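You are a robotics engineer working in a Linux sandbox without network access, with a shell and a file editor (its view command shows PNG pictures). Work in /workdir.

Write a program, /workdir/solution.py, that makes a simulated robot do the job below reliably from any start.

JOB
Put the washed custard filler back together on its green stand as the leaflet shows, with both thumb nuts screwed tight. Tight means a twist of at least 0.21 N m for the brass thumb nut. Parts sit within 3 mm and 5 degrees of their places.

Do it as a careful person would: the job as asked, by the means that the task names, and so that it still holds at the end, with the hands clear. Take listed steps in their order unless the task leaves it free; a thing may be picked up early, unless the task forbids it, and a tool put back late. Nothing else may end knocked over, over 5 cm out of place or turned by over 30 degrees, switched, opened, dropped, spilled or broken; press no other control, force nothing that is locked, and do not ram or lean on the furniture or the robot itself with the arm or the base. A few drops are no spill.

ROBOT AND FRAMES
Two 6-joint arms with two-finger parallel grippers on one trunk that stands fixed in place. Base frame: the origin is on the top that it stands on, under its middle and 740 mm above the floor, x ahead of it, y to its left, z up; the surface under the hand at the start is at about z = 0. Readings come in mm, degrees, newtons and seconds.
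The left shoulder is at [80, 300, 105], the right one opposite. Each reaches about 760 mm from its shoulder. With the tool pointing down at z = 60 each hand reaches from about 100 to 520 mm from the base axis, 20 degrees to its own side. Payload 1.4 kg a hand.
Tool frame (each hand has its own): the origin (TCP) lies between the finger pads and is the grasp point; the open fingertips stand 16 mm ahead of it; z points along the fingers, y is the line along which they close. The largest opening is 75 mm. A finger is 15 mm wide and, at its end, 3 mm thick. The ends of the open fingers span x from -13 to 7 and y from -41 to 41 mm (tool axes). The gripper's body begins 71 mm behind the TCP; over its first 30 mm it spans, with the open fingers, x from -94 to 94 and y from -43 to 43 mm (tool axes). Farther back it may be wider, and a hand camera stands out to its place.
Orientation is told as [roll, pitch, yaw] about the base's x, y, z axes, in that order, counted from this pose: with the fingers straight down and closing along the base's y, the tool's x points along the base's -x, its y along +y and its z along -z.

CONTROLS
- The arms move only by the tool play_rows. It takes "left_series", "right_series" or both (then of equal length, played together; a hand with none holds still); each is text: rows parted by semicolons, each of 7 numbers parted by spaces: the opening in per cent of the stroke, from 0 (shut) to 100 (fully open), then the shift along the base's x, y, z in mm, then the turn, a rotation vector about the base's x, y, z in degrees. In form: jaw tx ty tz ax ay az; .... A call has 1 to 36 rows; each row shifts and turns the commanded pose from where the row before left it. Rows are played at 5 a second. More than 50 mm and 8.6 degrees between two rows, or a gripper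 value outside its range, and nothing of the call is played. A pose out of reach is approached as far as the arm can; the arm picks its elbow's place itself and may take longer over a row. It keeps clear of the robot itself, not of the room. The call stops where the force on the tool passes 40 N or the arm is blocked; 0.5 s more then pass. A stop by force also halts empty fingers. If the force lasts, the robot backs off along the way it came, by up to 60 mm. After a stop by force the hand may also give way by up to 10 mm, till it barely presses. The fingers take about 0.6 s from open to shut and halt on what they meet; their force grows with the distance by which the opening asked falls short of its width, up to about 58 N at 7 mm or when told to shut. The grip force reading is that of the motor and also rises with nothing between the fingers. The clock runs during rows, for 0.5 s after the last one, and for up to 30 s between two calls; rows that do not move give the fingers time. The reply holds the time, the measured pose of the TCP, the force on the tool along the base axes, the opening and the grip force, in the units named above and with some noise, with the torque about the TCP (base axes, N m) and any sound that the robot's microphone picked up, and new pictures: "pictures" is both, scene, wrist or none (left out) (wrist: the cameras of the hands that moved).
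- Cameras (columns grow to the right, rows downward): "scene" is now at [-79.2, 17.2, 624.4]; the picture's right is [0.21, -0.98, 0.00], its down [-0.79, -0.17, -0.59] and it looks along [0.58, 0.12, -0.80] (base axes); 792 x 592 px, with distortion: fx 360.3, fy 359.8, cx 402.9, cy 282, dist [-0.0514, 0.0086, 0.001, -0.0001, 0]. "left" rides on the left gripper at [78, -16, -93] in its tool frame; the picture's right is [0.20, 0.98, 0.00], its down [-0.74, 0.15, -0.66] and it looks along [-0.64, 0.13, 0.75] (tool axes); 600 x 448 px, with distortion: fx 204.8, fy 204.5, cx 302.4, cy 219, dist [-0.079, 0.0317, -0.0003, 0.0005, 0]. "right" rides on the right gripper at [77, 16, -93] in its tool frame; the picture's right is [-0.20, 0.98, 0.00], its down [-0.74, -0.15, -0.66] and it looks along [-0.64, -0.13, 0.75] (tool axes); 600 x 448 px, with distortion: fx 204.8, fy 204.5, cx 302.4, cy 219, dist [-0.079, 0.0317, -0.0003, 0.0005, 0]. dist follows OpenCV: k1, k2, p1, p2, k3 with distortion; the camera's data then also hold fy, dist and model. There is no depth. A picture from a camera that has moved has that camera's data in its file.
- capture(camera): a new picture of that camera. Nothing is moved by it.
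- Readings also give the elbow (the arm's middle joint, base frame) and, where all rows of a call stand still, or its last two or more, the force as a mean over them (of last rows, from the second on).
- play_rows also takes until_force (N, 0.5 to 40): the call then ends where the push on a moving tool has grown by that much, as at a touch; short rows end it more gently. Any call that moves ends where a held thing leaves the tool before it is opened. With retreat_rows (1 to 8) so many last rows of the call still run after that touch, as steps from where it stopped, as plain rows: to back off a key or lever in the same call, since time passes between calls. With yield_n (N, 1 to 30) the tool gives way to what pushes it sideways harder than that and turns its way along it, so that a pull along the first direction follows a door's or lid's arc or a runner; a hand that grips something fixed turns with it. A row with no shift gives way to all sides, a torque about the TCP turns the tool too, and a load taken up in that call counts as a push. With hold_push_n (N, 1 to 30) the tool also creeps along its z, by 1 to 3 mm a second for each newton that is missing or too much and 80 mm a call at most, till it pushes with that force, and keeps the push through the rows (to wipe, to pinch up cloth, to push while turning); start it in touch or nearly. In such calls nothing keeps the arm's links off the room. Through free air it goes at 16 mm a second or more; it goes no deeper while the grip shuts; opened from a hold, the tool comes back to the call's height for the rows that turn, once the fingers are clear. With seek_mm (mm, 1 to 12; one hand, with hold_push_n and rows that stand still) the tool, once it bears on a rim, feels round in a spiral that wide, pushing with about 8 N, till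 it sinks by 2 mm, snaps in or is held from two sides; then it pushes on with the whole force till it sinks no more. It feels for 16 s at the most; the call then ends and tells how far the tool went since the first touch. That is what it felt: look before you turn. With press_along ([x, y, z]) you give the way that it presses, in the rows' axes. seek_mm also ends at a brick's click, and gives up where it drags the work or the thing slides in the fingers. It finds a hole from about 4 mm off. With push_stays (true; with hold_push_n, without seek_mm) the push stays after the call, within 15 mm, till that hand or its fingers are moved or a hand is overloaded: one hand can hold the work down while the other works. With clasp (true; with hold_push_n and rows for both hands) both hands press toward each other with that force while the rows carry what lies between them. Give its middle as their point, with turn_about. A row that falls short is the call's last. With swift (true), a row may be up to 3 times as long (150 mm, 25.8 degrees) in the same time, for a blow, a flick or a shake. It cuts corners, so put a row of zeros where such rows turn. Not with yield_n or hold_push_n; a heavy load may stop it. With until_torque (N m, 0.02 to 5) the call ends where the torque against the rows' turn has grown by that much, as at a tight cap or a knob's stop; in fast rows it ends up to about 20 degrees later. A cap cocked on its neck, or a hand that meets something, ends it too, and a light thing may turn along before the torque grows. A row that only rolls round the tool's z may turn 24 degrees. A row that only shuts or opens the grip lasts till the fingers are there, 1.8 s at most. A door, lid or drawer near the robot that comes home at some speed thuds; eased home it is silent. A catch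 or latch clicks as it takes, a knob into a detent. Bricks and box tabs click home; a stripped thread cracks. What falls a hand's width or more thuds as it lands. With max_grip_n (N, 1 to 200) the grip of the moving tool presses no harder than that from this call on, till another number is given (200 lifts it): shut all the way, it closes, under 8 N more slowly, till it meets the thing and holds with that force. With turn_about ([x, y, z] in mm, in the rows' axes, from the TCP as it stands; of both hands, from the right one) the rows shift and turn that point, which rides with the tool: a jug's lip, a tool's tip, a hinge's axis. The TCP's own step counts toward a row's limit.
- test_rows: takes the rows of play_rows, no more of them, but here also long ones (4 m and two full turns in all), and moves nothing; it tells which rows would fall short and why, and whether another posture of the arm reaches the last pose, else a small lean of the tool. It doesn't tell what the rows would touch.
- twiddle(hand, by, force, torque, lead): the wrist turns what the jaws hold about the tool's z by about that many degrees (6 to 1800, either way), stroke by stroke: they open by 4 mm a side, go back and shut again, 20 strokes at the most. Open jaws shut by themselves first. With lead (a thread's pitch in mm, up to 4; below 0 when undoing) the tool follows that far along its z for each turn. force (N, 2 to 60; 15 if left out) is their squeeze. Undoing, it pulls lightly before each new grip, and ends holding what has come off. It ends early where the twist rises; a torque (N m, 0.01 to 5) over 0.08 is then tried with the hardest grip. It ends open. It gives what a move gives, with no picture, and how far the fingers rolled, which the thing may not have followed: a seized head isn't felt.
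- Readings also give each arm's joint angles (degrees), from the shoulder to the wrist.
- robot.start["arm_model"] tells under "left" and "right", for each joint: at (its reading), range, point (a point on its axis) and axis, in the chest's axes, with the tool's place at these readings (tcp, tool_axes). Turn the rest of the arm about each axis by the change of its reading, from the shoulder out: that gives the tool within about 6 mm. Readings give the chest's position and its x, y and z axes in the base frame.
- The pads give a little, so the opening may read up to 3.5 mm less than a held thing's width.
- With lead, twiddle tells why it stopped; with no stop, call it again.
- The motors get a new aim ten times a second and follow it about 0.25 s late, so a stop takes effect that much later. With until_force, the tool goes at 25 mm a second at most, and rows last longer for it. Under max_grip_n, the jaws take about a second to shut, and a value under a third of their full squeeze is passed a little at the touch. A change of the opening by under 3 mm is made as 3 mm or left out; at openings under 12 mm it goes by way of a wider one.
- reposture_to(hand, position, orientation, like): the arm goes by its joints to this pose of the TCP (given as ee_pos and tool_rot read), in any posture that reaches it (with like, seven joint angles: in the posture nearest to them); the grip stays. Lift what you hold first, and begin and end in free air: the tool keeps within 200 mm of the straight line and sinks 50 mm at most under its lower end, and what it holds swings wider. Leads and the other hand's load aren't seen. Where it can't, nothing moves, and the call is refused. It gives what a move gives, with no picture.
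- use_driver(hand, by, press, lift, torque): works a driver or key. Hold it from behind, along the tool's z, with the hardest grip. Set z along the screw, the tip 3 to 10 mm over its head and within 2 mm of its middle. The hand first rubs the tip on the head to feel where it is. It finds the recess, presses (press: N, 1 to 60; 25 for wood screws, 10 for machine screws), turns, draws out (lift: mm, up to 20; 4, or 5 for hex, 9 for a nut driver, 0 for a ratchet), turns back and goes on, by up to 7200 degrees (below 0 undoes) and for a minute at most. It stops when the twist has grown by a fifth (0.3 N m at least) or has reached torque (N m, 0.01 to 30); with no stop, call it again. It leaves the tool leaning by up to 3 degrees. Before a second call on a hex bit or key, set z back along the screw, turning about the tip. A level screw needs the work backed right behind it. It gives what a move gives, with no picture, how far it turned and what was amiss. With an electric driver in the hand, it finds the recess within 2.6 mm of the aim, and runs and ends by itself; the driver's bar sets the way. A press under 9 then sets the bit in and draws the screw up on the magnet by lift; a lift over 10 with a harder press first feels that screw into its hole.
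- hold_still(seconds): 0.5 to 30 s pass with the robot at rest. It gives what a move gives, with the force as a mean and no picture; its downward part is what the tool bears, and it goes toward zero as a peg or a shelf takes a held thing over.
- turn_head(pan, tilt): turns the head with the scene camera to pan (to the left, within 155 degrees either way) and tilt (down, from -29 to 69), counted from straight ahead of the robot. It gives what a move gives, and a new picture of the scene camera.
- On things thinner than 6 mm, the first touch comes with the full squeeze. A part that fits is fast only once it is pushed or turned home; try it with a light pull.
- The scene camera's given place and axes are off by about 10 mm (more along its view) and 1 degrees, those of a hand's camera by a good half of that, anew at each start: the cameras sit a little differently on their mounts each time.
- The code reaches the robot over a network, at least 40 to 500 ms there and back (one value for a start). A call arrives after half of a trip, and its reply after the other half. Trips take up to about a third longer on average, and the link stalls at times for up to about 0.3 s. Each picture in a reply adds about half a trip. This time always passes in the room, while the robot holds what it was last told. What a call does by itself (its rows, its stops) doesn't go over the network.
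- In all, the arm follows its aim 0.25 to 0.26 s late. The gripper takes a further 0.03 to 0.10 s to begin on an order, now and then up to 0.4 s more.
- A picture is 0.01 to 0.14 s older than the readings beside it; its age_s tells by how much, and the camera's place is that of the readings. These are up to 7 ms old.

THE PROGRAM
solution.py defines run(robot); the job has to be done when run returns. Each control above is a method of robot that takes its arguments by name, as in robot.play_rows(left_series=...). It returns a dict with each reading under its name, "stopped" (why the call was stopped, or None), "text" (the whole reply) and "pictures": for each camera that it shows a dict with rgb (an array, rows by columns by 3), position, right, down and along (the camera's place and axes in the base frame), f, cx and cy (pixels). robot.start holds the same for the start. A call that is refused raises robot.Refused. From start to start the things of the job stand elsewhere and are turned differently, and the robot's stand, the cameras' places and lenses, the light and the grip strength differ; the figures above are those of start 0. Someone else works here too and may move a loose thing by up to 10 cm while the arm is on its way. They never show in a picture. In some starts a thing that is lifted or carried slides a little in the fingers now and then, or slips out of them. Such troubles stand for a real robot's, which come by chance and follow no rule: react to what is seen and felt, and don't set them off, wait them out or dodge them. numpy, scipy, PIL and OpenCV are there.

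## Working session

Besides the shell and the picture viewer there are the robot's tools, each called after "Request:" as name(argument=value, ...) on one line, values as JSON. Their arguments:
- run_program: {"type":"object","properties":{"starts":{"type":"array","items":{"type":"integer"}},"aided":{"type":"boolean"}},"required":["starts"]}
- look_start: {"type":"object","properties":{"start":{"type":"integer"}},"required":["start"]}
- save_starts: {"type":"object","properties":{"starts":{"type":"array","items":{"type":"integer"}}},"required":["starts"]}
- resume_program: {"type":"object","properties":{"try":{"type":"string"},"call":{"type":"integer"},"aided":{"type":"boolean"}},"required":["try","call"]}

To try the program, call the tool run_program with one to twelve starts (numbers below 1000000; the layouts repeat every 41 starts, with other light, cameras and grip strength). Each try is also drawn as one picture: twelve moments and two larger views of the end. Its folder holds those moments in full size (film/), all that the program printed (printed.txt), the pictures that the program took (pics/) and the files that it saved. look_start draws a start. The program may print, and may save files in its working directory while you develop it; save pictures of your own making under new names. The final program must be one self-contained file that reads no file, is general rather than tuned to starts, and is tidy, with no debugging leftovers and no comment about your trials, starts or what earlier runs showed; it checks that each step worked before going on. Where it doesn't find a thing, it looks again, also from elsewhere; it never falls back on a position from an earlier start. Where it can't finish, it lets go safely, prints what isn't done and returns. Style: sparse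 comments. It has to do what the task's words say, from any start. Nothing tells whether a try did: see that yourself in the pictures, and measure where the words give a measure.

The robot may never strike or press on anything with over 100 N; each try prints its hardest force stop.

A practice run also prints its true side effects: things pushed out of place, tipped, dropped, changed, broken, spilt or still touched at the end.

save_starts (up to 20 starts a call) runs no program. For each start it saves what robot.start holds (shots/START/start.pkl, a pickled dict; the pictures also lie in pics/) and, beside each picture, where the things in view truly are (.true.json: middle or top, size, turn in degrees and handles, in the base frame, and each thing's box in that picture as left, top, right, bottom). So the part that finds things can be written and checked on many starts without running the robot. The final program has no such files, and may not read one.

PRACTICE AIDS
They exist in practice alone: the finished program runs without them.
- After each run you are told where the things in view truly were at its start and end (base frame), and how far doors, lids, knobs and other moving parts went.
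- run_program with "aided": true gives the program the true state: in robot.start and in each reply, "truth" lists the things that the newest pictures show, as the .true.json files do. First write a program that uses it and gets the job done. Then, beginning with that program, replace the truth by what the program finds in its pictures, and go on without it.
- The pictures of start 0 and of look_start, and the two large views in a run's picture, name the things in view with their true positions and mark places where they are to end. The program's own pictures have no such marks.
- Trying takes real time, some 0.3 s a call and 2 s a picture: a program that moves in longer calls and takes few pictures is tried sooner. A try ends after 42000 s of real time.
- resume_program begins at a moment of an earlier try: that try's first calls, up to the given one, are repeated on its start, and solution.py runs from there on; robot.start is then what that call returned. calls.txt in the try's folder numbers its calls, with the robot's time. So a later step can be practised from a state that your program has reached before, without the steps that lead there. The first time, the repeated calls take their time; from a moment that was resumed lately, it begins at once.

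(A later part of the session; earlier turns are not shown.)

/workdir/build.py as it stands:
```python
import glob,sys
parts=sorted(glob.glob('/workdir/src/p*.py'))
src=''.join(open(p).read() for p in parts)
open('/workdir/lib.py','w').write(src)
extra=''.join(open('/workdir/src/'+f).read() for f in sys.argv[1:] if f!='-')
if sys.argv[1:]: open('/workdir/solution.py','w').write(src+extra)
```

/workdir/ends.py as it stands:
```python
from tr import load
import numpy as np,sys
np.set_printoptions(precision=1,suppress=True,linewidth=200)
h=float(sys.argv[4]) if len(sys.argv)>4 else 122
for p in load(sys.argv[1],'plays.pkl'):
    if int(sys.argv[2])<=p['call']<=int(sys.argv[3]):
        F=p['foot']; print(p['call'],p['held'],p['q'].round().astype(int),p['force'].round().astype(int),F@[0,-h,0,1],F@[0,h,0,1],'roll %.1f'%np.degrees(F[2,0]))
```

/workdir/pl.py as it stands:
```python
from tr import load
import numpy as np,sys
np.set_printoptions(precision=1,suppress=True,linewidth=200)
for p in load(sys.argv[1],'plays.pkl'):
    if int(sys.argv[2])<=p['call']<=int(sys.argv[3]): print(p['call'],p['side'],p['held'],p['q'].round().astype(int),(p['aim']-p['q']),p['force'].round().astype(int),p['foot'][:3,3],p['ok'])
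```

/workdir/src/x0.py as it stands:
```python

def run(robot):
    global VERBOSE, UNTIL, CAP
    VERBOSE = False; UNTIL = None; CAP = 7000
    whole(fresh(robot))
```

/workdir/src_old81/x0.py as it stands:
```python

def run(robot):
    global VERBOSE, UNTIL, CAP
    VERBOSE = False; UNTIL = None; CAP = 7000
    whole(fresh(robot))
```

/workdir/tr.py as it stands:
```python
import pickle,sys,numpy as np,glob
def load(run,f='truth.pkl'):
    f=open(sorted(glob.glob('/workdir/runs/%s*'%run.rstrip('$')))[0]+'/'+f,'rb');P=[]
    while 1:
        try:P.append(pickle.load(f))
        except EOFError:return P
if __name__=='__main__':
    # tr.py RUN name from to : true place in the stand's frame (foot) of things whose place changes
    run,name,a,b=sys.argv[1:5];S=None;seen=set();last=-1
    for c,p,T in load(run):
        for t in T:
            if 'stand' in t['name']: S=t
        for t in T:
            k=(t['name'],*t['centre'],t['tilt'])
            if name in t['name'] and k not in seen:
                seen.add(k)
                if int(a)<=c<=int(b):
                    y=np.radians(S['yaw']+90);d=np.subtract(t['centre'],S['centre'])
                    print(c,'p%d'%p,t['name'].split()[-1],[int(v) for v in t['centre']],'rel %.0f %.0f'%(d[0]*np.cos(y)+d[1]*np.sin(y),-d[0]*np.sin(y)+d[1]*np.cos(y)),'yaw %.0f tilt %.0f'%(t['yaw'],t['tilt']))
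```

Request:
resume_program(try="081_start1023", call=38)

```text
start 1023: the program ran to its end; ended at 232 s after 9 calls; force stops 0; side effects: none; picture: runs/082_start1023/film.png
truly, at the start (base frame, mm): custard filler stand middle [320.0, 237.0, 84.0], turned -94.0 degrees; white nozzle middle [422.0, 414.0, 26.0], turned 4.0 degrees; white nozzle middle [467.0, 270.0, 26.0], turned -132.0 degrees; white nozzle middle [468.0, 664.0, 26.0], turned 81.0 degrees; blue gasket middle [255.0, -60.0, 18.0], turned -90.0 degrees; red valve middle [245.0, 620.0, 42.0], turned -90.0 degrees; red valve middle [245.0, 550.0, 42.0], turned -90.0 degrees; red valve middle [245.0, 480.0, 42.0], turned -90.0 degrees; amber barrel middle [465.0, 528.0, 31.0], turned -12.0 degrees; amber barrel middle [88.0, 618.0, 31.0], turned 26.0 degrees; amber barrel middle [384.0, 698.0, 31.0], turned 112.0 degrees; clamp plate middle [345.0, -60.0, 19.0], turned -90.0 degrees; wooden push bar middle [441.0, -23.0, 25.0], turned 115.0 degrees; black piston middle [493.0, 456.0, 44.0], turned -7.0 degrees; black piston middle [380.0, 484.0, 44.0], turned -16.0 degrees; black piston middle [449.0, 157.0, 44.0], turned 29.0 degrees
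truly, at the end (base frame, mm): custard filler stand middle [320.0, 237.0, 84.0], turned -94.0 degrees; white nozzle middle [422.0, 414.0, 26.0], turned 4.0 degrees; white nozzle middle [467.0, 270.0, 26.0], turned -132.0 degrees; blue gasket middle [319.0, 237.0, 82.0], turned -94.0 degrees; clamp plate middle [345.0, -60.0, 19.0], turned -90.0 degrees; wooden push bar middle [441.0, -23.0, 25.0], turned 115.0 degrees; black piston middle [493.0, 456.0, 44.0], turned -7.0 degrees; black piston middle [380.0, 484.0, 44.0], turned -16.0 degrees; black piston middle [449.0, 157.0, 44.0], turned 29.0 degrees; brass thumb nut middle [138.0, 391.0, 9.0], turned -143.0 degrees
46 Giving up: until | 47 Not done: 3 x nozzle not in place, 3 x valve not in place, 3 x barrel  cpu 2 wall 198 rss 131
```

```bash
cd /workdir && cat runs/082_start1023/log.txt | cut -c1-150; python ends.py 082_start1023 0 99; echo 41 > call.txt
```

```text
[43 220s p38] lower [ 1.4  0.  85.8]
[46 224s p39]    q gasket True [0.9  0.85 0.8 ]
[46 224s p39] on_seat ('gasket', 0.0, 1.2)
[46 224s p39] checkpoint gasket
[46 224s p39] >> Giving up: until
[47 232s p39] >> Not done: 3 x nozzle not in place, 3 x valve not in place, 3 x barrel not in place, 1 x plate not in place, 2 x nut not in place, 3 x
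39 gasket [ 23   0  98  80  88 -75] [3 0 0] [  0.3 123.1 140.    1. ] [   0.9 -120.8  138.4    1. ] roll -0.0
40 gasket [ 22   0 100  77  87 -76] [2 0 0] [  0.5 122.2 130.8   1. ] [   1.4 -121.8  128.8    1. ] roll -0.3
41 gasket [ 22  -1 104  74  88 -76] [ 2 -1  1] [  0.9 121.6 116.5   1. ] [   1.1 -122.4  115.9    1. ] roll -0.0
42 gasket [ 22  -1 108  70  88 -76] [ 0 -1  2] [  1.  121.7  98.6   1. ] [   0.6 -122.3   98.3    1. ] roll 0.0
43 gasket [ 22   0 110  67  88 -75] [0 1 3] [  1.7 122.   85.7   1. ] [   1.1 -122.    86.     1. ] roll -0.2
44 gasket [ 22   0 110  67  88 -76] [0 0 2] [  1.6 122.1  85.9   1. ] [   1.2 -121.9   85.7    1. ] roll -0.3
45 gasket [ 22   0 110  67  88 -75] [0 1 0] [  2.2 122.1  85.8   1. ] [   1.7 -121.9   86.1    1. ] roll -0.4
46 None [ 22  -1 104  75  88 -76] [1 0 0] [125.2  -1.6 122.1   1. ] [-118.8   -2.4  118.1    1. ] roll -1.8
47 None [  0 -43  89  39  91  -4] [0 1 0] [ 15.1  55.2 470.4   1. ] [  36.4 -187.8  472.2    1. ] roll -57.3
```

Request:
resume_program(try="081_start1023", call=41)

```text
start 1023: the program ran to its end; ended at 280 s after 14 calls; force stops 0; side effects: none; picture: runs/083_start1023/film.png
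truly, at the start (base frame, mm): custard filler stand middle [320.0, 237.0, 84.0], turned -94.0 degrees; white nozzle middle [422.0, 414.0, 26.0], turned 4.0 degrees; white nozzle middle [467.0, 270.0, 26.0], turned -132.0 degrees; white nozzle middle [468.0, 664.0, 26.0], turned 81.0 degrees; blue gasket middle [255.0, -60.0, 18.0], turned -90.0 degrees; red valve middle [245.0, 620.0, 42.0], turned -90.0 degrees; red valve middle [245.0, 550.0, 42.0], turned -90.0 degrees; red valve middle [245.0, 480.0, 42.0], turned -90.0 degrees; amber barrel middle [465.0, 528.0, 31.0], turned -12.0 degrees; amber barrel middle [88.0, 618.0, 31.0], turned 26.0 degrees; amber barrel middle [384.0, 698.0, 31.0], turned 112.0 degrees; clamp plate middle [345.0, -60.0, 19.0], turned -90.0 degrees; wooden push bar middle [441.0, -23.0, 25.0], turned 115.0 degrees; black piston middle [493.0, 456.0, 44.0], turned -7.0 degrees; black piston middle [380.0, 484.0, 44.0], turned -16.0 degrees; black piston middle [449.0, 157.0, 44.0], turned 29.0 degrees
truly, at the end (base frame, mm): custard filler stand middle [320.0, 237.0, 84.0], turned -94.0 degrees; white nozzle middle [422.0, 414.0, 26.0], turned 4.0 degrees; white nozzle middle [467.0, 270.0, 26.0], turned -132.0 degrees; blue gasket middle [319.0, 237.0, 82.0], turned -94.0 degrees; clamp plate middle [345.0, -60.0, 19.0], turned -90.0 degrees; wooden push bar middle [441.0, -23.0, 25.0], turned 115.0 degrees; black piston middle [493.0, 456.0, 44.0], turned -7.0 degrees; black piston middle [380.0, 484.0, 44.0], turned -16.0 degrees; black piston middle [449.0, 157.0, 44.0], turned 29.0 degrees; brass thumb nut middle [138.0, 391.0, 9.0], turned -143.0 degrees
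54 Giving up: until | 55 Not done: 3 x nozzle not in place, 3 x valve not in place, 3 x barrel  cpu 3 wall 140 rss 133
```

```bash
cd /workdir && cat runs/083_start1023/log.txt | cut -c1-150; python ends.py 083_start1023 0 99; echo 45 > call.txt
```

```text
[51 268s p42] lower [ 1.1  0.8 88.7]
[54 273s p43]    q gasket True [0.91 0.86 0.66]
[54 273s p43] on_seat ('gasket', 0.0, 0.4)
[54 273s p43] checkpoint gasket
[54 273s p43] >> Giving up: until
[55 279s p43] >> Not done: 3 x nozzle not in place, 3 x valve not in place, 3 x barrel not in place, 1 x plate not in place, 2 x nut not in place, 3 x
42 gasket [ 15  -3 100  78  77 -82] [ 2 -1  0] [  0.7 122.3 140.5   1. ] [   1.2 -121.6  138.4    1. ] roll 0.1
43 gasket [ 14  -3 103  76  76 -83] [-3  0 -2] [  1.2 121.9 130.1   1. ] [   0.5 -122.1  128.8    1. ] roll -0.3
44 gasket [ 15  -3 107  72  77 -83] [2 0 1] [  0.8 122.1 112.9   1. ] [   1.2 -121.9  112.7    1. ] roll -0.2
45 gasket [ 15  -3 111  68  77 -83] [ 0 -1  2] [  1.1 121.9  94.7   1. ] [   1.1 -122.1   94.9    1. ] roll -0.3
46 gasket [ 15  -3 112  66  77 -83] [1 1 7] [  1.6 122.2  88.    1. ] [   1.2 -121.8   88.2    1. ] roll -0.5
47 gasket [ 14  -4 113  66  77 -83] [ 1 -3  2] [  1.  121.5  88.8   1. ] [   1.  -122.5   88.4    1. ] roll 0.2
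48 gasket [ 15  -4 113  66  77 -83] [-3 -1  1] [  1.2 121.6  88.    1. ] [   0.7 -122.4   88.5    1. ] roll 0.3
49 gasket [ 14  -4 113  66  76 -83] [-3 -1  3] [  0.6 121.8  89.    1. ] [   1.5 -122.2   87.9    1. ] roll 0.1
50 gasket [ 15  -4 113  66  76 -83] [2 0 3] [  1.4 122.2  88.8   1. ] [   0.5 -121.8   88.5    1. ] roll 0.4
51 gasket [ 15  -4 113  65  76 -83] [2 2 5] [  1.  122.8  89.8   1. ] [   1.3 -121.2   87.6    1. ] roll 0.5
52 gasket [ 15  -4 113  65  76 -83] [2 0 3] [  0.9 123.1  89.8   1. ] [   1.2 -120.9   87.5    1. ] roll 0.5
53 gasket [ 15  -4 113  65  76 -83] [2 1 0] [ -0.6 123.5  90.2   1. ] [  -0.4 -120.5   87.8    1. ] roll 0.8
54 None [ 14  -4 105  73  76 -83] [-2  1 -2] [122.2   0.4 121.3   1. ] [-121.8   -0.   123.6    1. ] roll -14.4
55 None [  0 -43  90  39  91  -4] [ 0 -1 -2] [ 17.8  60.6 469.3   1. ] [  33.4 -182.9  470.4    1. ] roll -57.3
```

Request:
resume_program(try="081_start1023", call=45)

```text
start 1023: the program ran to its end; ended at 327 s after 26 calls; force stops 0; side effects: none; picture: runs/084_start1023/film.png
truly, at the start (base frame, mm): custard filler stand middle [320.0, 237.0, 84.0], turned -94.0 degrees; white nozzle middle [422.0, 414.0, 26.0], turned 4.0 degrees; white nozzle middle [467.0, 270.0, 26.0], turned -132.0 degrees; white nozzle middle [468.0, 664.0, 26.0], turned 81.0 degrees; blue gasket middle [255.0, -60.0, 18.0], turned -90.0 degrees; red valve middle [245.0, 620.0, 42.0], turned -90.0 degrees; red valve middle [245.0, 550.0, 42.0], turned -90.0 degrees; red valve middle [245.0, 480.0, 42.0], turned -90.0 degrees; amber barrel middle [465.0, 528.0, 31.0], turned -12.0 degrees; amber barrel middle [88.0, 618.0, 31.0], turned 26.0 degrees; amber barrel middle [384.0, 698.0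, 31.0], turned 112.0 degrees; clamp plate middle [345.0, -60.0, 19.0], turned -90.0 degrees; wooden push bar middle [441.0, -23.0, 25.0], turned 115.0 degrees; black piston middle [493.0, 456.0, 44.0], turned -7.0 degrees; black piston middle [380.0, 484.0, 44.0], turned -16.0 degrees; black piston middle [449.0, 157.0, 44.0], turned 29.0 degrees
truly, at the end (base frame, mm): custard filler stand middle [320.0, 237.0, 84.0], turned -94.0 degrees; white nozzle middle [422.0, 414.0, 26.0], turned 4.0 degrees; white nozzle middle [467.0, 270.0, 26.0], turned -132.0 degrees; blue gasket middle [319.0, 237.0, 82.0], turned 86.0 degrees; clamp plate middle [345.0, -60.0, 19.0], turned -90.0 degrees; wooden push bar middle [441.0, -23.0, 25.0], turned 115.0 degrees; black piston middle [493.0, 456.0, 44.0], turned -7.0 degrees; black piston middle [380.0, 484.0, 44.0], turned -16.0 degrees; black piston middle [449.0, 157.0, 44.0], turned 29.0 degrees; brass thumb nut middle [138.0, 391.0, 9.0], turned -143.0 degrees
47 the gasket is not right down | 70 Giving up: until | 71 Not done: 3 x nozzle not in place, 3 x valve not in place, 3 x barrel  cpu 8 wall 184 rss 158
```

```bash
cd /workdir && cat runs/084_start1023/log.txt | cut -c1-150; python ends.py 084_start1023 0 99
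```

```text
[45 0s p36]    q gasket True [0.87 0.9  0.74]
[46 237s p37]    q gasket True [0.83 0.89 0.9 ]
[47 242s p38]    q gasket True [0.81 0.83 0.91]
[47 242s p38] on_seat ('gasket', 0.0, 59.2)
[47 242s p38] >> the gasket is not right down
[55 268s p40] pick ('gasket', 'left', [318.0, 238.0, 139.0], '0/-0')
[61 290s p44] enter ('gasket', array([-0.1,  0.4, -0.1]))
[67 315s p47] lower [ 1.   0.4 83.6]
[70 320s p48]    q gasket True [0.89 0.85 0.8 ]
[70 320s p48] on_seat ('gasket', 0.0, 1.7)
[70 320s p48] checkpoint gasket
[70 320s p48] >> Giving up: until
[71 327s p48] >> Not done: 3 x nozzle not in place, 3 x valve not in place, 3 x barrel not in place, 1 x plate not in place, 2 x nut not in place, 3 x
46 None [ 17 -35 120  48  99   1] [1 0 1] [ 14.5 108.2 184.1   1. ] [  -0.9 -135.   196.1    1. ] roll -40.2
47 None [-30 -18 112  71  35 -52] [-1 -3 -2] [ 76.5  38.6 242.3   1. ] [ -43.7 -152.7  150.3    1. ] roll -42.6
48 None [-30 -18 112  71  35 -52] [ 0 -1 -1] [ 76.7  39.1 242.3   1. ] [ -44.1 -151.9  150.3    1. ] roll -42.7
49 None [ 8 -6 95 84 95 90] [-2  1 -2] [-124.    -1.   193.3    1. ] [118.9  -0.1 170.1   1. ] roll -4.3
50 None [ 7 -8 95 84 94 89] [2 0 2] [-120.1    0.7  203.     1. ] [122.   -1.3 172.6   1. ] roll -3.7
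51 None [ 8 -8 97 83 95 90] [1 0 1] [-120.9   -1.9  191.4    1. ] [121.7  -1.2 165.6   1. ] roll -4.7
52 None [  9  -4 100  81  96  90] [0 1 1] [-121.7    0.8  149.6    1. ] [122.3  -0.5 145.    1. ] roll -5.5
53 None [  9  -4 101  80  96  91] [2 1 2] [-123.     1.1  146.1    1. ] [120.9   0.5 140.3   1. ] roll -5.5
54 None [  9  -4 101  80  96  91] [2 0 1] [-121.9    1.   145.3    1. ] [122.1  -0.1 139.9   1. ] roll -5.7
55 gasket [  9 -10  96  83  97  91] [ 0  1 -1] [ -1.  121.2 175.8   1. ] [   0.7 -121.7  198.6    1. ] roll 9.1
57 gasket [ 33 -20 105  83  94 -66] [2 0 2] [  63.6 -121.5  182.5    1. ] [ 65.4 122.5 183.4   1. ] roll -10.3
58 gasket [ 21   8  80  83  92 -78] [-3  2 -3] [ -65.8 -120.9  180.8    1. ] [-64.  123.1 180.4   1. ] roll -7.1
59 gasket [ 25  -5  93  83  92 -73] [2 0 1] [   2.  -123.   183.5    1. ] [ -0.6 121.  183.6   1. ] roll -8.1
60 gasket [ 24  -4  94  83  91 -73] [2 0 1] [   1.1 -123.1  173.6    1. ] [  0.  120.9 173.6   1. ] roll -5.7
61 gasket [ 24  -2  95  82  90 -74] [-1 -1  1] [  -1.1 -121.4  158.6    1. ] [  0.3 122.6 157.9   1. ] roll -2.9
62 gasket [ 23   0  95  82  89 -75] [0 3 2] [  -1.1 -122.   148.8    1. ] [  0.6 122.  149.8   1. ] roll -1.0
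63 gasket [ 23   0  98  80  89 -75] [2 0 1] [  -0.  -121.5  140.6    1. ] [  0.8 122.5 139.1   1. ] roll 0.1
64 gasket [ 24   0 100  78  90 -74] [-2  2 -2] [  -1.1 -122.   130.5    1. ] [ -0.7 122.  128.5   1. ] roll -0.4
65 gasket [ 23  -1 104  74  89 -75] [ 2 -2  1] [  -0.6 -121.6  114.     1. ] [  0.6 122.4 114.8   1. ] roll -0.7
66 gasket [ 24   0 108  70  90 -74] [0 0 1] [   0.6 -121.7   96.4    1. ] [  1.4 122.3  95.6   1. ] roll 0.2
67 gasket [ 23   0 110  68  89 -74] [ 0 -1  3] [   0.8 -121.6   83.9    1. ] [  1.2 122.4  83.2   1. ] roll 0.3
68 gasket [ 23   1 110  68  89 -75] [-2 -1  2] [   1.  -122.1   83.8    1. ] [  1.  121.9  83.2   1. ] roll 0.4
69 gasket [ 23   1 110  68  90 -74] [0 0 1] [   1.4 -121.7   84.1    1. ] [  1.5 122.3  83.1   1. ] roll 0.4
70 None [ 23   0 104  75  90 -75] [ 0 -1 -1] [123.7  -1.2 119.9   1. ] [-120.3   -0.2  117.7    1. ] roll -0.2
71 None [  1 -43  90  40  92  -4] [ 0  0 -2] [ 15.5  57.9 469.    1. ] [  35.  -185.3  470.3    1. ] roll -57.3
```

```bash
cd /workdir && python build.py dev.py x0.py && python lint.py && df -h /workdir | tail -1
```

```text
unused globals set()
attrs never set ['cost', 'simplices', 'width', 'OPEN', 'start', 'SLACK', 'search', 'STIFFNESS', 'Refused', 'turn_head', 'DRIFT', 'STAND', 'entry', 'play_rows', 'test_rows', 'SAG', 'FRICTION', 'catch', 'equations', 'CENTRES', 'SCENE', 'groups']
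attrs never read ['force']
long lines 0
/dev/vda        252G   20G   62G  25% /
```

Request:
run_program(starts=[1026,1027,1028,1029,1032,1033,1034,1035,1036,1037,1038,1039])

```text
start 1026: the program ran to its end; ended at 1903 s after 700 calls; force stops 0; side effects: none; picture: runs/085_start1026/film.png
truly, at the start (base frame, mm): custard filler stand middle [292.0, -48.0, 84.0], turned -91.0 degrees; white nozzle middle [113.0, 49.0, 26.0], turned 99.0 degrees; white nozzle middle [277.0, 525.0, 13.0], turned 39.0 degrees; blue gasket middle [255.0, -360.0, 18.0], turned -90.0 degrees; red valve middle [245.0, 320.0, 42.0], turned -90.0 degrees; red valve middle [245.0, 250.0, 42.0], turned -90.0 degrees; red valve middle [245.0, 180.0, 42.0], turned -90.0 degrees; amber barrel middle [143.0, 225.0, 31.0], turned 39.0 degrees; amber barrel middle [532.0, 378.0, 31.0], turned 48.0 degrees; amber barrel middle [461.0, 158.0, 31.0], turned 75.0 degrees; clamp plate middle [345.0, -360.0, 19.0], turned -90.0 degrees; wooden push bar middle [425.0, -210.0, 9.0], turned 75.0 degrees; black piston middle [450.0, -44.0, 44.0], turned -107.0 degrees; black piston middle [457.0, 36.0, 44.0], turned 154.0 degrees; black piston middle [152.0, -172.0, 44.0], turned 22.0 degrees; brass thumb nut middle [181.0, 39.0, 9.0], turned -82.0 degrees
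truly, at the end (base frame, mm): custard filler stand middle [292.0, -48.0, 84.0], turned -91.0 degrees; blue gasket middle [292.0, -48.0, 82.0], turned 89.0 degrees; amber barrel middle [290.0, -125.0, 115.0], turned 98.0 degrees; amber barrel middle [292.0, -48.0, 115.0], turned -29.0 degrees; amber barrel middle [293.0, 28.0, 115.0], turned 43.0 degrees; clamp plate middle [292.0, -47.0, 149.0], turned 89.0 degrees; wooden push bar middle [292.0, -49.0, 197.0], turned 89.0 degrees; black piston middle [292.0, -48.0, 162.0], turned -124.0 degrees; black piston middle [293.0, 28.0, 163.0], turned 153.0 degrees; black piston middle [290.0, -125.0, 162.0], turned 35.0 degrees; brass thumb nut middle [290.0, -170.0, 160.0], turned -155.0 degrees; brass thumb nut middle [294.0, 74.0, 160.0], turned 156.0 degrees
272 the nut is not in the fingers | 562 the right arm was stopped: it fell short | 700 The filler is together and both nuts are tight. cpu 135 wall 4233 rss 226

start 1027: the program ran to its end; ended at 1965 s after 838 calls; force stops 0; side effects: none; picture: runs/085_start1027/film.png
truly, at the start (base frame, mm): custard filler stand middle [357.0, 86.0, 84.0], turned -92.0 degrees; white nozzle middle [233.0, 226.0, 26.0], turned 178.0 degrees; white nozzle middle [151.0, 276.0, 26.0], turned -92.0 degrees; white nozzle middle [153.0, 427.0, 26.0], turned 143.0 degrees; blue gasket middle [305.0, -210.0, 18.0], turned -90.0 degrees; red valve middle [295.0, 470.0, 42.0], turned -90.0 degrees; red valve middle [295.0, 400.0, 42.0], turned -90.0 degrees; red valve middle [295.0, 330.0, 42.0], turned -90.0 degrees; amber barrel middle [523.0, 273.0, 31.0], turned 100.0 degrees; amber barrel middle [408.0, 291.0, 31.0], turned 145.0 degrees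; amber barrel middle [164.0, 549.0, 31.0], turned 98.0 degrees; clamp plate middle [395.0, -210.0, 19.0], turned -90.0 degrees; wooden push bar middle [549.0, -74.0, 9.0], turned 88.0 degrees; black piston middle [154.0, 171.0, 44.0], turned 138.0 degrees; black piston middle [534.0, 140.0, 44.0], turned -143.0 degrees; black piston middle [122.0, -38.0, 44.0], turned 20.0 degrees
truly, at the end (base frame, mm): custard filler stand middle [357.0, 86.0, 84.0], turned -92.0 degrees; blue gasket middle [357.0, 87.0, 82.0], turned -92.0 degrees; amber barrel middle [356.0, 86.0, 115.0], turned 67.0 degrees; amber barrel middle [359.0, 161.0, 115.0], turned 98.0 degrees; amber barrel middle [354.0, 10.0, 115.0], turned -38.0 degrees; clamp plate middle [356.0, 87.0, 149.0], turned -92.0 degrees; wooden push bar middle [356.0, 86.0, 197.0], turned 88.0 degrees; black piston middle [357.0, 86.0, 162.0], turned 121.0 degrees; black piston middle [359.0, 162.0, 162.0], turned -118.0 degrees; black piston middle [353.0, 10.0, 162.0], turned 48.0 degrees; brass thumb nut middle [362.0, 208.0, 160.0], turned -81.0 degrees; brass thumb nut middle [352.0, -36.0, 160.0], turned 121.0 degrees
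86 the nozzle is not where it was | 164 the left arm was stopped: stopped in row 6 (left hand): the arm was bl | 178 the left hand has met something | 838 The filler is together and both nuts are tight. cpu 131 wall 4466 rss 223

start 1028: the program ran to its end; ended at 1618 s after 633 calls; force stops 0; side effects: none; picture: runs/085_start1028/film.png
truly, at the start (base frame, mm): custard filler stand middle [367.0, 4.0, 84.0], turned -89.0 degrees; white nozzle middle [193.0, 185.0, 26.0], turned -61.0 degrees; white nozzle middle [482.0, 168.0, 26.0], turned -133.0 degrees; white nozzle middle [477.0, 8.0, 26.0], turned -113.0 degrees; blue gasket middle [305.0, -310.0, 18.0], turned -90.0 degrees; red valve middle [295.0, 370.0, 42.0], turned -90.0 degrees; red valve middle [295.0, 300.0, 42.0], turned -90.0 degrees; red valve middle [295.0, 230.0, 42.0], turned -90.0 degrees; amber barrel middle [433.0, 472.0, 31.0], turned 68.0 degrees; amber barrel middle [539.0, 359.0, 31.0], turned -7.0 degrees; amber barrel middle [216.0, 396.0, 31.0], turned 10.0 degrees; clamp plate middle [395.0, -310.0, 19.0], turned -90.0 degrees; wooden push bar middle [209.0, -228.0, 9.0], turned -56.0 degrees; black piston middle [459.0, 290.0, 44.0], turned -104.0 degrees; black piston middle [116.0, 87.0, 44.0], turned 50.0 degrees; black piston middle [162.0, -35.0, 44.0], turned 66.0 degrees
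truly, at the end (base frame, mm): custard filler stand middle [366.0, 4.0, 84.0], turned -89.0 degrees; blue gasket middle [367.0, 4.0, 82.0], turned 91.0 degrees; amber barrel middle [367.0, 5.0, 115.0], turned 24.0 degrees; amber barrel middle [368.0, -72.0, 115.0], turned -51.0 degrees; amber barrel middle [365.0, 81.0, 115.0], turned -95.0 degrees; clamp plate middle [366.0, 4.0, 149.0], turned 91.0 degrees; wooden push bar middle [366.0, 5.0, 197.0], turned -89.0 degrees; black piston middle [364.0, 81.0, 162.0], turned -133.0 degrees; black piston middle [366.0, 5.0, 162.0], turned 21.0 degrees; black piston middle [368.0, -72.0, 162.0], turned 22.0 degrees; brass thumb nut middle [369.0, -118.0, 160.0], turned 18.0 degrees; brass thumb nut middle [364.0, 126.0, 160.0], turned 97.0 degrees
44 the nozzle is not where it was | 100 the nozzle is not in the fingers | 633 The filler is together and both nuts are tight. cpu 101 wall 3728 rss 228

start 1029: the program ran to its end; ended at 1686 s after 592 calls; force stops 0; side effects: none; picture: runs/085_start1029/film.png
truly, at the start (base frame, mm): custard filler stand middle [363.0, -105.0, 84.0], turned -96.0 degrees; white nozzle middle [304.0, 380.0, 26.0], turned 108.0 degrees; white nozzle middle [185.0, -102.0, 26.0], turned -83.0 degrees; white nozzle middle [148.0, -6.0, 26.0], turned 125.0 degrees; blue gasket middle [305.0, -410.0, 18.0], turned -90.0 degrees; red valve middle [295.0, 270.0, 42.0], turned -90.0 degrees; red valve middle [295.0, 200.0, 42.0], turned -90.0 degrees; red valve middle [295.0, 130.0, 42.0], turned -90.0 degrees; amber barrel middle [516.0, 145.0, 31.0], turned -49.0 degrees; amber barrel middle [483.0, 314.0, 31.0], turned -112.0 degrees; amber barrel middle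 [414.0, 117.0, 31.0], turned 33.0 degrees; clamp plate middle [395.0, -410.0, 19.0], turned -90.0 degrees; wooden push bar middle [546.0, -452.0, 20.0], turned -6.0 degrees; black piston middle [516.0, -39.0, 44.0], turned 119.0 degrees; black piston middle [533.0, -315.0, 44.0], turned -117.0 degrees; black piston middle [495.0, -179.0, 44.0], turned -37.0 degrees
truly, at the end (base frame, mm): custard filler stand middle [363.0, -105.0, 84.0], turned -96.0 degrees; blue gasket middle [363.0, -105.0, 82.0], turned 84.0 degrees; amber barrel middle [371.0, -29.0, 115.0], turned -101.0 degrees; amber barrel middle [362.0, -104.0, 115.0], turned -161.0 degrees; amber barrel middle [354.0, -180.0, 115.0], turned 72.0 degrees; clamp plate middle [363.0, -105.0, 149.0], turned 83.0 degrees; wooden push bar middle [362.0, -106.0, 197.0], turned 83.0 degrees; black piston middle [371.0, -30.0, 163.0], turned 98.0 degrees; black piston middle [363.0, -105.0, 163.0], turned -79.0 degrees; black piston middle [354.0, -181.0, 162.0], turned -77.0 degrees; brass thumb nut middle [349.0, -226.0, 160.0], turned -31.0 degrees; brass thumb nut middle [377.0, 17.0, 160.0], turned 94.0 degrees
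565 the bar is not in the fingers | 592 The filler is together and both nuts are tight. cpu 98 wall 3645 rss 225

start 1032: the program ran to its end; ended at 1522 s after 590 calls; force stops 0; side effects: none; picture: runs/085_start1032/film.png
truly, at the start (base frame, mm): custard filler stand middle [315.0, 250.0, 84.0], turned -90.0 degrees; white nozzle middle [304.0, 688.0, 26.0], turned 98.0 degrees; white nozzle middle [481.0, 613.0, 26.0], turned -173.0 degrees; white nozzle middle [298.0, 433.0, 26.0], turned -172.0 degrees; blue gasket middle [255.0, -60.0, 18.0], turned -90.0 degrees; red valve middle [245.0, 620.0, 42.0], turned -90.0 degrees; red valve middle [245.0, 550.0, 42.0], turned -90.0 degrees; red valve middle [245.0, 480.0, 42.0], turned -90.0 degrees; amber barrel middle [71.0, 486.0, 31.0], turned -107.0 degrees; amber barrel middle [369.0, 463.0, 31.0], turned -176.0 degrees; amber barrel middle [550.0, 490.0, 31.0], turned 35.0 degrees; clamp plate middle [345.0, -60.0, 19.0], turned -90.0 degrees; wooden push bar middle [470.0, -124.0, 9.0], turned 42.0 degrees; black piston middle [433.0, 191.0, 44.0], turned -89.0 degrees; black piston middle [176.0, 216.0, 44.0], turned -161.0 degrees; black piston middle [168.0, 368.0, 44.0], turned 50.0 degrees
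truly, at the end (base frame, mm): custard filler stand middle [315.0, 250.0, 84.0], turned -90.0 degrees; blue gasket middle [315.0, 250.0, 82.0], turned -90.0 degrees; amber barrel middle [314.0, 326.0, 115.0], turned 103.0 degrees; amber barrel middle [314.0, 251.0, 115.0], turned 138.0 degrees; amber barrel middle [314.0, 174.0, 115.0], turned 34.0 degrees; clamp plate middle [315.0, 250.0, 149.0], turned -90.0 degrees; wooden push bar middle [314.0, 250.0, 197.0], turned 89.0 degrees; black piston middle [314.0, 250.0, 163.0], turned -29.0 degrees; black piston middle [314.0, 174.0, 162.0], turned 176.0 degrees; black piston middle [314.0, 326.0, 162.0], turned 96.0 degrees; brass thumb nut middle [315.0, 372.0, 160.0], turned 156.0 degrees; brass thumb nut middle [315.0, 128.0, 160.0], turned 127.0 degrees
488 the piston is not in the fingers | 590 The filler is together and both nuts are tight. cpu 123 wall 3159 rss 228

start 1033: the program ran to its end; ended at 1596 s after 721 calls; force stops 0; side effects: none; picture: runs/085_start1033/film.png
truly, at the start (base frame, mm): custard filler stand middle [277.0, -158.0, 84.0], turned -175.0 degrees; white nozzle middle [83.0, 153.0, 26.0], turned -104.0 degrees; white nozzle middle [543.0, 11.0, 26.0], turned 174.0 degrees; white nozzle middle [387.0, 76.0, 13.0], turned -56.0 degrees; blue gasket middle [305.0, -410.0, 18.0], turned -90.0 degrees; red valve middle [295.0, 270.0, 42.0], turned -90.0 degrees; red valve middle [295.0, 200.0, 42.0], turned -90.0 degrees; red valve middle [295.0, 130.0, 42.0], turned -90.0 degrees; amber barrel middle [399.0, 359.0, 31.0], turned -28.0 degrees; amber barrel middle [579.0, 169.0, 31.0], turned 169.0 degrees; amber barrel middle [150.0, 45.0, 31.0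], turned -55.0 degrees; clamp plate middle [395.0, -410.0, 19.0], turned -90.0 degrees; wooden push bar middle [558.0, -466.0, 9.0], turned -168.0 degrees; black piston middle [531.0, -186.0, 44.0], turned 20.0 degrees; black piston middle [208.0, -299.0, 44.0], turned -40.0 degrees; black piston middle [469.0, -86.0, 44.0], turned 0.0 degrees
truly, at the end (base frame, mm): custard filler stand middle [277.0, -158.0, 84.0], turned -175.0 degrees; blue gasket middle [277.0, -158.0, 82.0], turned 6.0 degrees; amber barrel middle [201.0, -166.0, 115.0], turned -143.0 degrees; amber barrel middle [352.0, -151.0, 115.0], turned 129.0 degrees; amber barrel middle [276.0, -158.0, 115.0], turned -79.0 degrees; clamp plate middle [277.0, -158.0, 149.0], turned 5.0 degrees; wooden push bar middle [277.0, -158.0, 197.0], turned -175.0 degrees; black piston middle [352.0, -151.0, 162.0], turned 26.0 degrees; black piston middle [276.0, -158.0, 162.0], turned -65.0 degrees; black piston middle [200.0, -165.0, 162.0], turned -25.0 degrees; brass thumb nut middle [399.0, -147.0, 160.0], turned -157.0 degrees; brass thumb nut middle [156.0, -170.0, 160.0], turned 27.0 degrees
721 The filler is together and both nuts are tight. cpu 84 wall 3746 rss 226

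start 1034: the program ran to its end; ended at 1503 s after 644 calls; force stops 0; side effects: none; picture: runs/085_start1034/film.png
truly, at the start (base frame, mm): custard filler stand middle [315.0, -50.0, 84.0], turned -90.0 degrees; white nozzle middle [28.0, 168.0, 26.0], turned -4.0 degrees; white nozzle middle [491.0, -70.0, 26.0], turned 156.0 degrees; blue gasket middle [255.0, -360.0, 18.0], turned -90.0 degrees; red valve middle [245.0, 320.0, 42.0], turned -90.0 degrees; red valve middle [245.0, 250.0, 42.0], turned -90.0 degrees; red valve middle [245.0, 180.0, 42.0], turned -90.0 degrees; amber barrel middle [461.0, 209.0, 31.0], turned 61.0 degrees; amber barrel middle [210.0, 129.0, 31.0], turned 1.0 degrees; amber barrel middle [109.0, -87.0, 31.0], turned 80.0 degrees; clamp plate middle [345.0, -360.0, 19.0], turned -90.0 degrees; wooden push bar middle [412.0, -247.0, 19.0], turned 95.0 degrees; black piston middle [447.0, 285.0, 44.0], turned -93.0 degrees; black piston middle [208.0, -134.0, 44.0], turned 154.0 degrees; black piston middle [180.0, 25.0, 44.0], turned -73.0 degrees; brass thumb nut middle [115.0, 82.0, 9.0], turned -109.0 degrees
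truly, at the end (base frame, mm): custard filler stand middle [315.0, -50.0, 84.0], turned -90.0 degrees; blue gasket middle [315.0, -50.0, 82.0], turned -90.0 degrees; amber barrel middle [315.0, 26.0, 115.0], turned 27.0 degrees; amber barrel middle [315.0, -125.0, 115.0], turned -29.0 degrees; amber barrel middle [315.0, -50.0, 115.0], turned 64.0 degrees; clamp plate middle [315.0, -49.0, 149.0], turned 90.0 degrees; wooden push bar middle [315.0, -49.0, 197.0], turned 90.0 degrees; black piston middle [315.0, -50.0, 162.0], turned -154.0 degrees; black piston middle [315.0, 26.0, 162.0], turned -176.0 degrees; black piston middle [315.0, -126.0, 162.0], turned -104.0 degrees; brass thumb nut middle [315.0, -172.0, 160.0], turned -180.0 degrees; brass thumb nut middle [315.0, 72.0, 160.0], turned -99.0 degrees
644 The filler is together and both nuts are tight. cpu 84 wall 3258 rss 223

start 1035: the program ran to its end; ended at 1749 s after 958 calls; force stops 0; side effects: none; picture: runs/085_start1035/film.png
truly, at the start (base frame, mm): custard filler stand middle [360.0, 226.0, 84.0], turned -91.0 degrees; white nozzle middle [520.0, 541.0, 26.0], turned 104.0 degrees; white nozzle middle [466.0, 356.0, 26.0], turned 73.0 degrees; white nozzle middle [229.0, 377.0, 26.0], turned 22.0 degrees; blue gasket middle [190.0, 15.0, 2.0], turned -70.0 degrees; red valve middle [295.0, 570.0, 42.0], turned -90.0 degrees; red valve middle [295.0, 500.0, 42.0], turned -90.0 degrees; red valve middle [295.0, 430.0, 42.0], turned -90.0 degrees; amber barrel middle [555.0, 657.0, 31.0], turned -22.0 degrees; amber barrel middle [350.0, 680.0, 31.0], turned 99.0 degrees; amber barrel middle [434.0, 465.0, 31.0], turned 61.0 degrees; clamp plate middle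 [395.0, -110.0, 19.0], turned -90.0 degrees; wooden push bar middle [109.0, 97.0, 9.0], turned -76.0 degrees; black piston middle [232.0, 274.0, 44.0], turned 79.0 degrees; black piston middle [583.0, -73.0, 44.0], turned -167.0 degrees; black piston middle [494.0, 49.0, 44.0], turned -54.0 degrees
truly, at the end (base frame, mm): custard filler stand middle [360.0, 226.0, 84.0], turned -91.0 degrees; blue gasket middle [360.0, 226.0, 82.0], turned -91.0 degrees; amber barrel middle [358.0, 149.0, 115.0], turned -68.0 degrees; amber barrel middle [359.0, 226.0, 115.0], turned 7.0 degrees; amber barrel middle [361.0, 301.0, 115.0], turned -12.0 degrees; clamp plate middle [360.0, 226.0, 149.0], turned -91.0 degrees; wooden push bar middle [359.0, 225.0, 197.0], turned -91.0 degrees; black piston middle [360.0, 301.0, 162.0], turned 48.0 degrees; black piston middle [358.0, 149.0, 162.0], turned -138.0 degrees; black piston middle [359.0, 226.0, 162.0], turned -70.0 degrees; brass thumb nut middle [357.0, 104.0, 160.0], turned -79.0 degrees; brass thumb nut middle [363.0, 348.0, 160.0], turned -37.0 degrees
382 the left arm was stopped: it fell short | 958 The filler is together and both nuts are tight. cpu 178 wall 3600 rss 228

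start 1036: the program ran to its end; ended at 1545 s after 555 calls; force stops 0; side effects: none; picture: runs/085_start1036/film.png
truly, at the start (base frame, mm): custard filler stand middle [365.0, 0.0, 84.0], turned -90.0 degrees; white nozzle middle [487.0, 387.0, 26.0], turned -149.0 degrees; white nozzle middle [150.0, 271.0, 26.0], turned 5.0 degrees; white nozzle middle [177.0, -22.0, 26.0], turned -28.0 degrees; blue gasket middle [305.0, -310.0, 18.0], turned -90.0 degrees; red valve middle [295.0, 370.0, 42.0], turned -90.0 degrees; red valve middle [295.0, 300.0, 42.0], turned -90.0 degrees; red valve middle [295.0, 230.0, 42.0], turned -90.0 degrees; amber barrel middle [459.0, 312.0, 31.0], turned 38.0 degrees; amber barrel middle [439.0, 235.0, 31.0], turned -117.0 degrees; amber barrel middle [215.0, 274.0, 31.0], turned -166.0 degrees; clamp plate middle [395.0, -310.0, 19.0], turned -90.0 degrees; wooden push bar middle [544.0, -266.0, 9.0], turned -91.0 degrees; black piston middle [484.0, -206.0, 44.0], turned -114.0 degrees; black piston middle [513.0, -123.0, 44.0], turned 13.0 degrees; black piston middle [266.0, 22.0, 44.0], turned -73.0 degrees
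truly, at the end (base frame, mm): custard filler stand middle [365.0, 0.0, 84.0], turned -90.0 degrees; blue gasket middle [365.0, 0.0, 82.0], turned -90.0 degrees; amber barrel middle [364.0, -75.0, 115.0], turned -19.0 degrees; amber barrel middle [364.0, 0.0, 115.0], turned -148.0 degrees; amber barrel middle [365.0, 77.0, 115.0], turned 85.0 degrees; clamp plate middle [365.0, 0.0, 149.0], turned 90.0 degrees; wooden push bar middle [364.0, 0.0, 197.0], turned -90.0 degrees; black piston middle [363.0, 0.0, 162.0], turned -84.0 degrees; black piston middle [364.0, -75.0, 162.0], turned 14.0 degrees; black piston middle [365.0, 77.0, 162.0], turned -43.0 degrees; brass thumb nut middle [365.0, -122.0, 160.0], turned -3.0 degrees; brass thumb nut middle [365.0, 122.0, 160.0], turned -96.0 degrees
83 the nozzle is not in the fingers | 555 The filler is together and both nuts are tight. cpu 96 wall 3499 rss 227

start 1037: the program ran to its end; ended at 1793 s after 689 calls; force stops 0; side effects: none; picture: runs/085_start1037/film.png
truly, at the start (base frame, mm): custard filler stand middle [352.0, 193.0, 84.0], turned -95.0 degrees; white nozzle middle [239.0, 449.0, 26.0], turned -95.0 degrees; white nozzle middle [191.0, 308.0, 26.0], turned 146.0 degrees; white nozzle middle [183.0, 113.0, 26.0], turned 99.0 degrees; blue gasket middle [305.0, -110.0, 18.0], turned -90.0 degrees; red valve middle [295.0, 570.0, 42.0], turned -90.0 degrees; red valve middle [295.0, 500.0, 42.0], turned -90.0 degrees; red valve middle [295.0, 430.0, 42.0], turned -90.0 degrees; amber barrel middle [86.0, 520.0, 31.0], turned 71.0 degrees; amber barrel middle [401.0, 436.0, 31.0], turned -168.0 degrees; amber barrel middle [556.0, 459.0, 31.0], turned -97.0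 degrees; clamp plate middle [395.0, -110.0, 19.0], turned -90.0 degrees; wooden push bar middle [536.0, -156.0, 17.0], turned -55.0 degrees; black piston middle [239.0, 234.0, 44.0], turned 54.0 degrees; black piston middle [452.0, 69.0, 44.0], turned 6.0 degrees; black piston middle [545.0, 283.0, 44.0], turned 39.0 degrees
truly, at the end (base frame, mm): custard filler stand middle [352.0, 193.0, 84.0], turned -95.0 degrees; blue gasket middle [352.0, 193.0, 82.0], turned -95.0 degrees; amber barrel middle [359.0, 268.0, 115.0], turned -68.0 degrees; amber barrel middle [352.0, 193.0, 115.0], turned 174.0 degrees; amber barrel middle [345.0, 116.0, 115.0], turned -166.0 degrees; clamp plate middle [353.0, 193.0, 149.0], turned -95.0 degrees; wooden push bar middle [352.0, 192.0, 197.0], turned 85.0 degrees; black piston middle [345.0, 117.0, 163.0], turned 5.0 degrees; black piston middle [359.0, 268.0, 162.0], turned 92.0 degrees; black piston middle [352.0, 193.0, 162.0], turned 20.0 degrees; brass thumb nut middle [342.0, 71.0, 160.0], turned -72.0 degrees; brass thumb nut middle [363.0, 314.0, 160.0], turned -56.0 degrees
44 the nozzle is not where it was | 89 the nozzle is not in the fingers | 211 the valve is not in the fingers | 689 The filler is together and both nuts are tight. cpu 135 wall 3496 rss 227

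start 1038: the program ran to its end; ended at 1769 s after 707 calls; force stops 0; side effects: none; picture: runs/085_start1038/film.png
truly, at the start (base frame, mm): custard filler stand middle [248.0, 20.0, 84.0], turned 97.0 degrees; white nozzle middle [487.0, 134.0, 26.0], turned -140.0 degrees; white nozzle middle [400.0, 86.0, 26.0], turned 59.0 degrees; white nozzle middle [523.0, 287.0, 26.0], turned -31.0 degrees; blue gasket middle [255.0, -310.0, 18.0], turned -90.0 degrees; red valve middle [245.0, 370.0, 42.0], turned -90.0 degrees; red valve middle [245.0, 300.0, 42.0], turned -90.0 degrees; red valve middle [245.0, 230.0, 42.0], turned -90.0 degrees; amber barrel middle [247.0, 468.0, 31.0], turned 81.0 degrees; amber barrel middle [425.0, 411.0, 31.0], turned -80.0 degrees; amber barrel middle [157.0, 259.0, 31.0], turned -53.0 degrees; clamp plate middle [345.0, -310.0, 19.0], turned -90.0 degrees; wooden push bar middle [490.0, -97.0, 25.0], turned -91.0 degrees; black piston middle [110.0, 129.0, 44.0], turned -35.0 degrees; black piston middle [422.0, -41.0, 44.0], turned -26.0 degrees; black piston middle [420.0, -160.0, 44.0], turned -40.0 degrees
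truly, at the end (base frame, mm): custard filler stand middle [248.0, 20.0, 84.0], turned 97.0 degrees; blue gasket middle [248.0, 20.0, 82.0], turned 98.0 degrees; amber barrel middle [248.0, 21.0, 115.0], turned 29.0 degrees; amber barrel middle [258.0, -54.0, 115.0], turned -148.0 degrees; amber barrel middle [239.0, 96.0, 115.0], turned -121.0 degrees; clamp plate middle [248.0, 20.0, 149.0], turned 97.0 degrees; wooden push bar middle [249.0, 20.0, 197.0], turned -82.0 degrees; black piston middle [238.0, 95.0, 162.0], turned -58.0 degrees; black piston middle [248.0, 20.0, 162.0], turned -35.0 degrees; black piston middle [258.0, -55.0, 162.0], turned -3.0 degrees; brass thumb nut middle [232.0, 141.0, 160.0], turned 113.0 degrees; brass thumb nut middle [264.0, -101.0, 160.0], turned 52.0 degrees
316 the left hand has nowhere to look from | 350 the nut is not where it was | 707 The filler is together and both nuts are tight. cpu 102 wall 3492 rss 231

start 1039: the program ran to its end; ended at 1799 s after 772 calls; force stops 0; side effects: none; picture: runs/085_start1039/film.png
truly, at the start (base frame, mm): custard filler stand middle [358.0, 87.0, 84.0], turned -91.0 degrees; white nozzle middle [124.0, 136.0, 26.0], turned 155.0 degrees; white nozzle middle [533.0, 522.0, 26.0], turned 40.0 degrees; blue gasket middle [305.0, -210.0, 18.0], turned -90.0 degrees; red valve middle [295.0, 470.0, 42.0], turned -90.0 degrees; red valve middle [295.0, 400.0, 42.0], turned -90.0 degrees; red valve middle [295.0, 330.0, 42.0], turned -90.0 degrees; amber barrel middle [598.0, 505.0, 31.0], turned 19.0 degrees; amber barrel middle [476.0, 319.0, 31.0], turned -30.0 degrees; amber barrel middle [403.0, 312.0, 31.0], turned 16.0 degrees; clamp plate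 middle [395.0, -210.0, 19.0], turned -90.0 degrees; wooden push bar middle [475.0, -210.0, 25.0], turned -90.0 degrees; black piston middle [170.0, 293.0, 44.0], turned -110.0 degrees; black piston middle [236.0, 179.0, 44.0], turned 174.0 degrees; black piston middle [578.0, -223.0, 44.0], turned -42.0 degrees; brass thumb nut middle [195.0, -28.0, 9.0], turned -7.0 degrees
truly, at the end (base frame, mm): custard filler stand middle [358.0, 87.0, 84.0], turned -91.0 degrees; blue gasket middle [358.0, 87.0, 82.0], turned -91.0 degrees; amber barrel middle [356.0, 10.0, 115.0], turned -41.0 degrees; amber barrel middle [358.0, 88.0, 115.0], turned -65.0 degrees; amber barrel middle [359.0, 163.0, 115.0], turned -31.0 degrees; clamp plate middle [359.0, 87.0, 149.0], turned -91.0 degrees; wooden push bar middle [358.0, 87.0, 197.0], turned -91.0 degrees; black piston middle [359.0, 164.0, 162.0], turned -81.0 degrees; black piston middle [357.0, 87.0, 162.0], turned 159.0 degrees; black piston middle [357.0, 11.0, 162.0], turned -15.0 degrees; brass thumb nut middle [360.0, 209.0, 160.0], turned 9.0 degrees; brass thumb nut middle [357.0, -35.0, 160.0], turned 67.0 degrees
254 the nut is not in the fingers | 287 the nut cannot be taken as planned | 772 The filler is together and both nuts are tight. cpu 90 wall 3864 rss 229
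```

```bash
cd /workdir; grep "arm was bl" -B12 -A16 runs/085_start1027/log.txt | cut -c1-200; python pl.py 085_start1027 150 180 | cut -c1-150
```

```text
[93 340s p35] gauge True [0.73 0.48 0.22] jump [-1.82 -3.15  1.69 -0.23 -0.02 -0.18] stand [356.12  86.67] -2.34
[93 340s p35] adopt nozzle [166. 311.  13.] lean 78 match 1.41
[93 340s p35] scan hand ['nozzle'] -> [] 4.2s
[94 348s p36] examine ('nozzle', [166.0, 309.0, 13.0], 79, 1.3)
[124 382s p38] pick ('nozzle', 'left', [147.0, 276.0, 2.0], '-12')
[128 396s p39] enter ('nozzle', array([-0.2, -0.2,  0. ]))
[128 396s p39] lower [ -0.4 -76.4  74.1]
[131 401s p40]    q nozzle True [0.96 0.61 1.  ]
[131 401s p40] on_seat ('nozzle', -76.0, 7.4)
[148 440s p41] push False
[151 447s p42]    q nozzle True [0.91 0.5  0.93]
[151 447s p42] on_seat ('nozzle', -76.0, 0.7)
[164 472s p45] !! play_rows stopped in row 6 (left hand): the arm was blocked; the commanded pose is now the measured one {}
[164 472s p45] >> the left arm was stopped: stopped in row 6 (left hand): the arm was blocked; the commanded pose is now the measured one
[178 494s p48] !! play_rows stopped in row 4 (left hand): the arm was blocked; the commanded pose is now the measured one {}
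[178 494s p48] >> the left hand has met something
[194 521s p51] pick ('nozzle', 'left', [167.0, 283.0, 10.0], '60')
[199 540s p52] enter ('nozzle', array([-0.3, -0.5, -0. ]))
[200 542s p52] lower [ 1.   1.1 73.8]
[203 546s p53]    q nozzle True [ 0.68 -0.07  0.74]
[203 546s p53] on_seat ('nozzle', 0.0, 18.7)
[225 594s p55] push True
[228 601s p56]    q nozzle True [0.84 0.48 0.97]
[228 601s p56] on_seat ('nozzle', 0.0, 0.8)
[228 601s p56] checkpoint nozzle
[235 622s p58] pick ('valve', 'left', [293.0, 331.0, 25.0], '10')
[239 638s p59] enter ('valve', array([-0.,  0.,  0.]))
[240 639s p59] lower [ 0.2  0.9 87.7]
[243 644s p60]    q valve True [0.82 0.76 0.87]
[243 644s p60] on_seat ('valve', 0.0, 0.7)
[250 665s p62] pick ('valve', 'left', [294.0, 401.0, 25.0], '10')
150 1 None [ 46  32  66  74  84 -46] [-0.1  1.2  1.2 -0.4 -0.5 -0.4] [0 1 1] [  0.8 -75.7 102. ] True
151 1 None [ 46  33  56  82  84 -46] [ 0.   1.  -0.6  0.6  0.1  0. ] [-2  4 -2] [  1.2 -76.5 134.6] True
156 1 None [-58   0 128  84  70  33] [-0.6 -0.6  0.4  0.9 -0.5  0.3] [2 2 0] [-181.   243.9   94.1] True
161 1 None [-63   0 137  78  71  28] [-0.9  0.5  0.7 -0.8  0.7 -1.1] [1 0 1] [-203.1  230.6   67.7] True
162 1 None [-62   1 138  75  72  29] [ 0.5  0.9  0.2 -0.7  0.9  0.5] [-1  0  1] [-205.   229.1   55.7] True
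163 1 None [-62   2 138  75  72  29] [ 0.2  0.5  0.5 -0.5  0.8  0.5] [0 1 1] [-203.5  232.3   53.4] True
164 1 None [-62   6 140  68  71  29] [0. 0. 0. 0. 0. 0.] [ 0 -1  0] [-200.9  232.2   31. ] False
165 1 None [-62   6 140  68  71  29] [ 0.2  0.   0.   0.3 -0.   0. ] [ 0 -1  1] [-201.2  232.6   31.1] True
166 1 None [-62   0 136  78  71  29] [ 0.1 -0.8 -0.8  0.8 -0.8  0.5] [-1  1 -2] [-201.7  230.5   67.4] True
170 1 None [-56  -1 128  84  70  40] [ 0.2 -0.7 -0.7  0.8 -0.8  0.6] [-2  1 -1] [-178.1  241.    93.5] True
174 1 None [-58   4 134  82  77  42] [-0.6  0.5  0.4 -0.8  0.8  0.6] [1 0 1] [-204.3  230.    69. ] True
175 1 None [-58   6 135  78  77  42] [ 0.6  0.7  0.3 -0.   0.6  0.7] [0 1 0] [-205.7  231.7   54.5] True
176 1 None [-57   6 134  78  77  43] [ 0.4  0.6  0.8 -0.2  0.7  0.6] [-1  1  1] [-203.4  233.4   55.3] True
177 1 None [-58  10 137  72  77  42] [-0.7  1.7  1.1 -1.8 -0.8 -0. ] [1 0 2] [-203.7  231.5   31.4] True
178 1 None [-58  10 137  71  76  42] [ 0.  0.  0.  0. -0.  0.] [ 0 -1  0] [-200.2  234.2   29.5] False
179 1 None [-58  10 137  71  76  42] [ 0.  -0.   0.   0.4 -0.   0. ] [ 0 -1 -1] [-200.2  234.4   29.4] True
180 1 None [-58   4 134  81  76  43] [ 0.  -0.9 -0.7  0.4 -0.8  0.2] [-1  0 -1] [-201.   231.    67.2] True
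```

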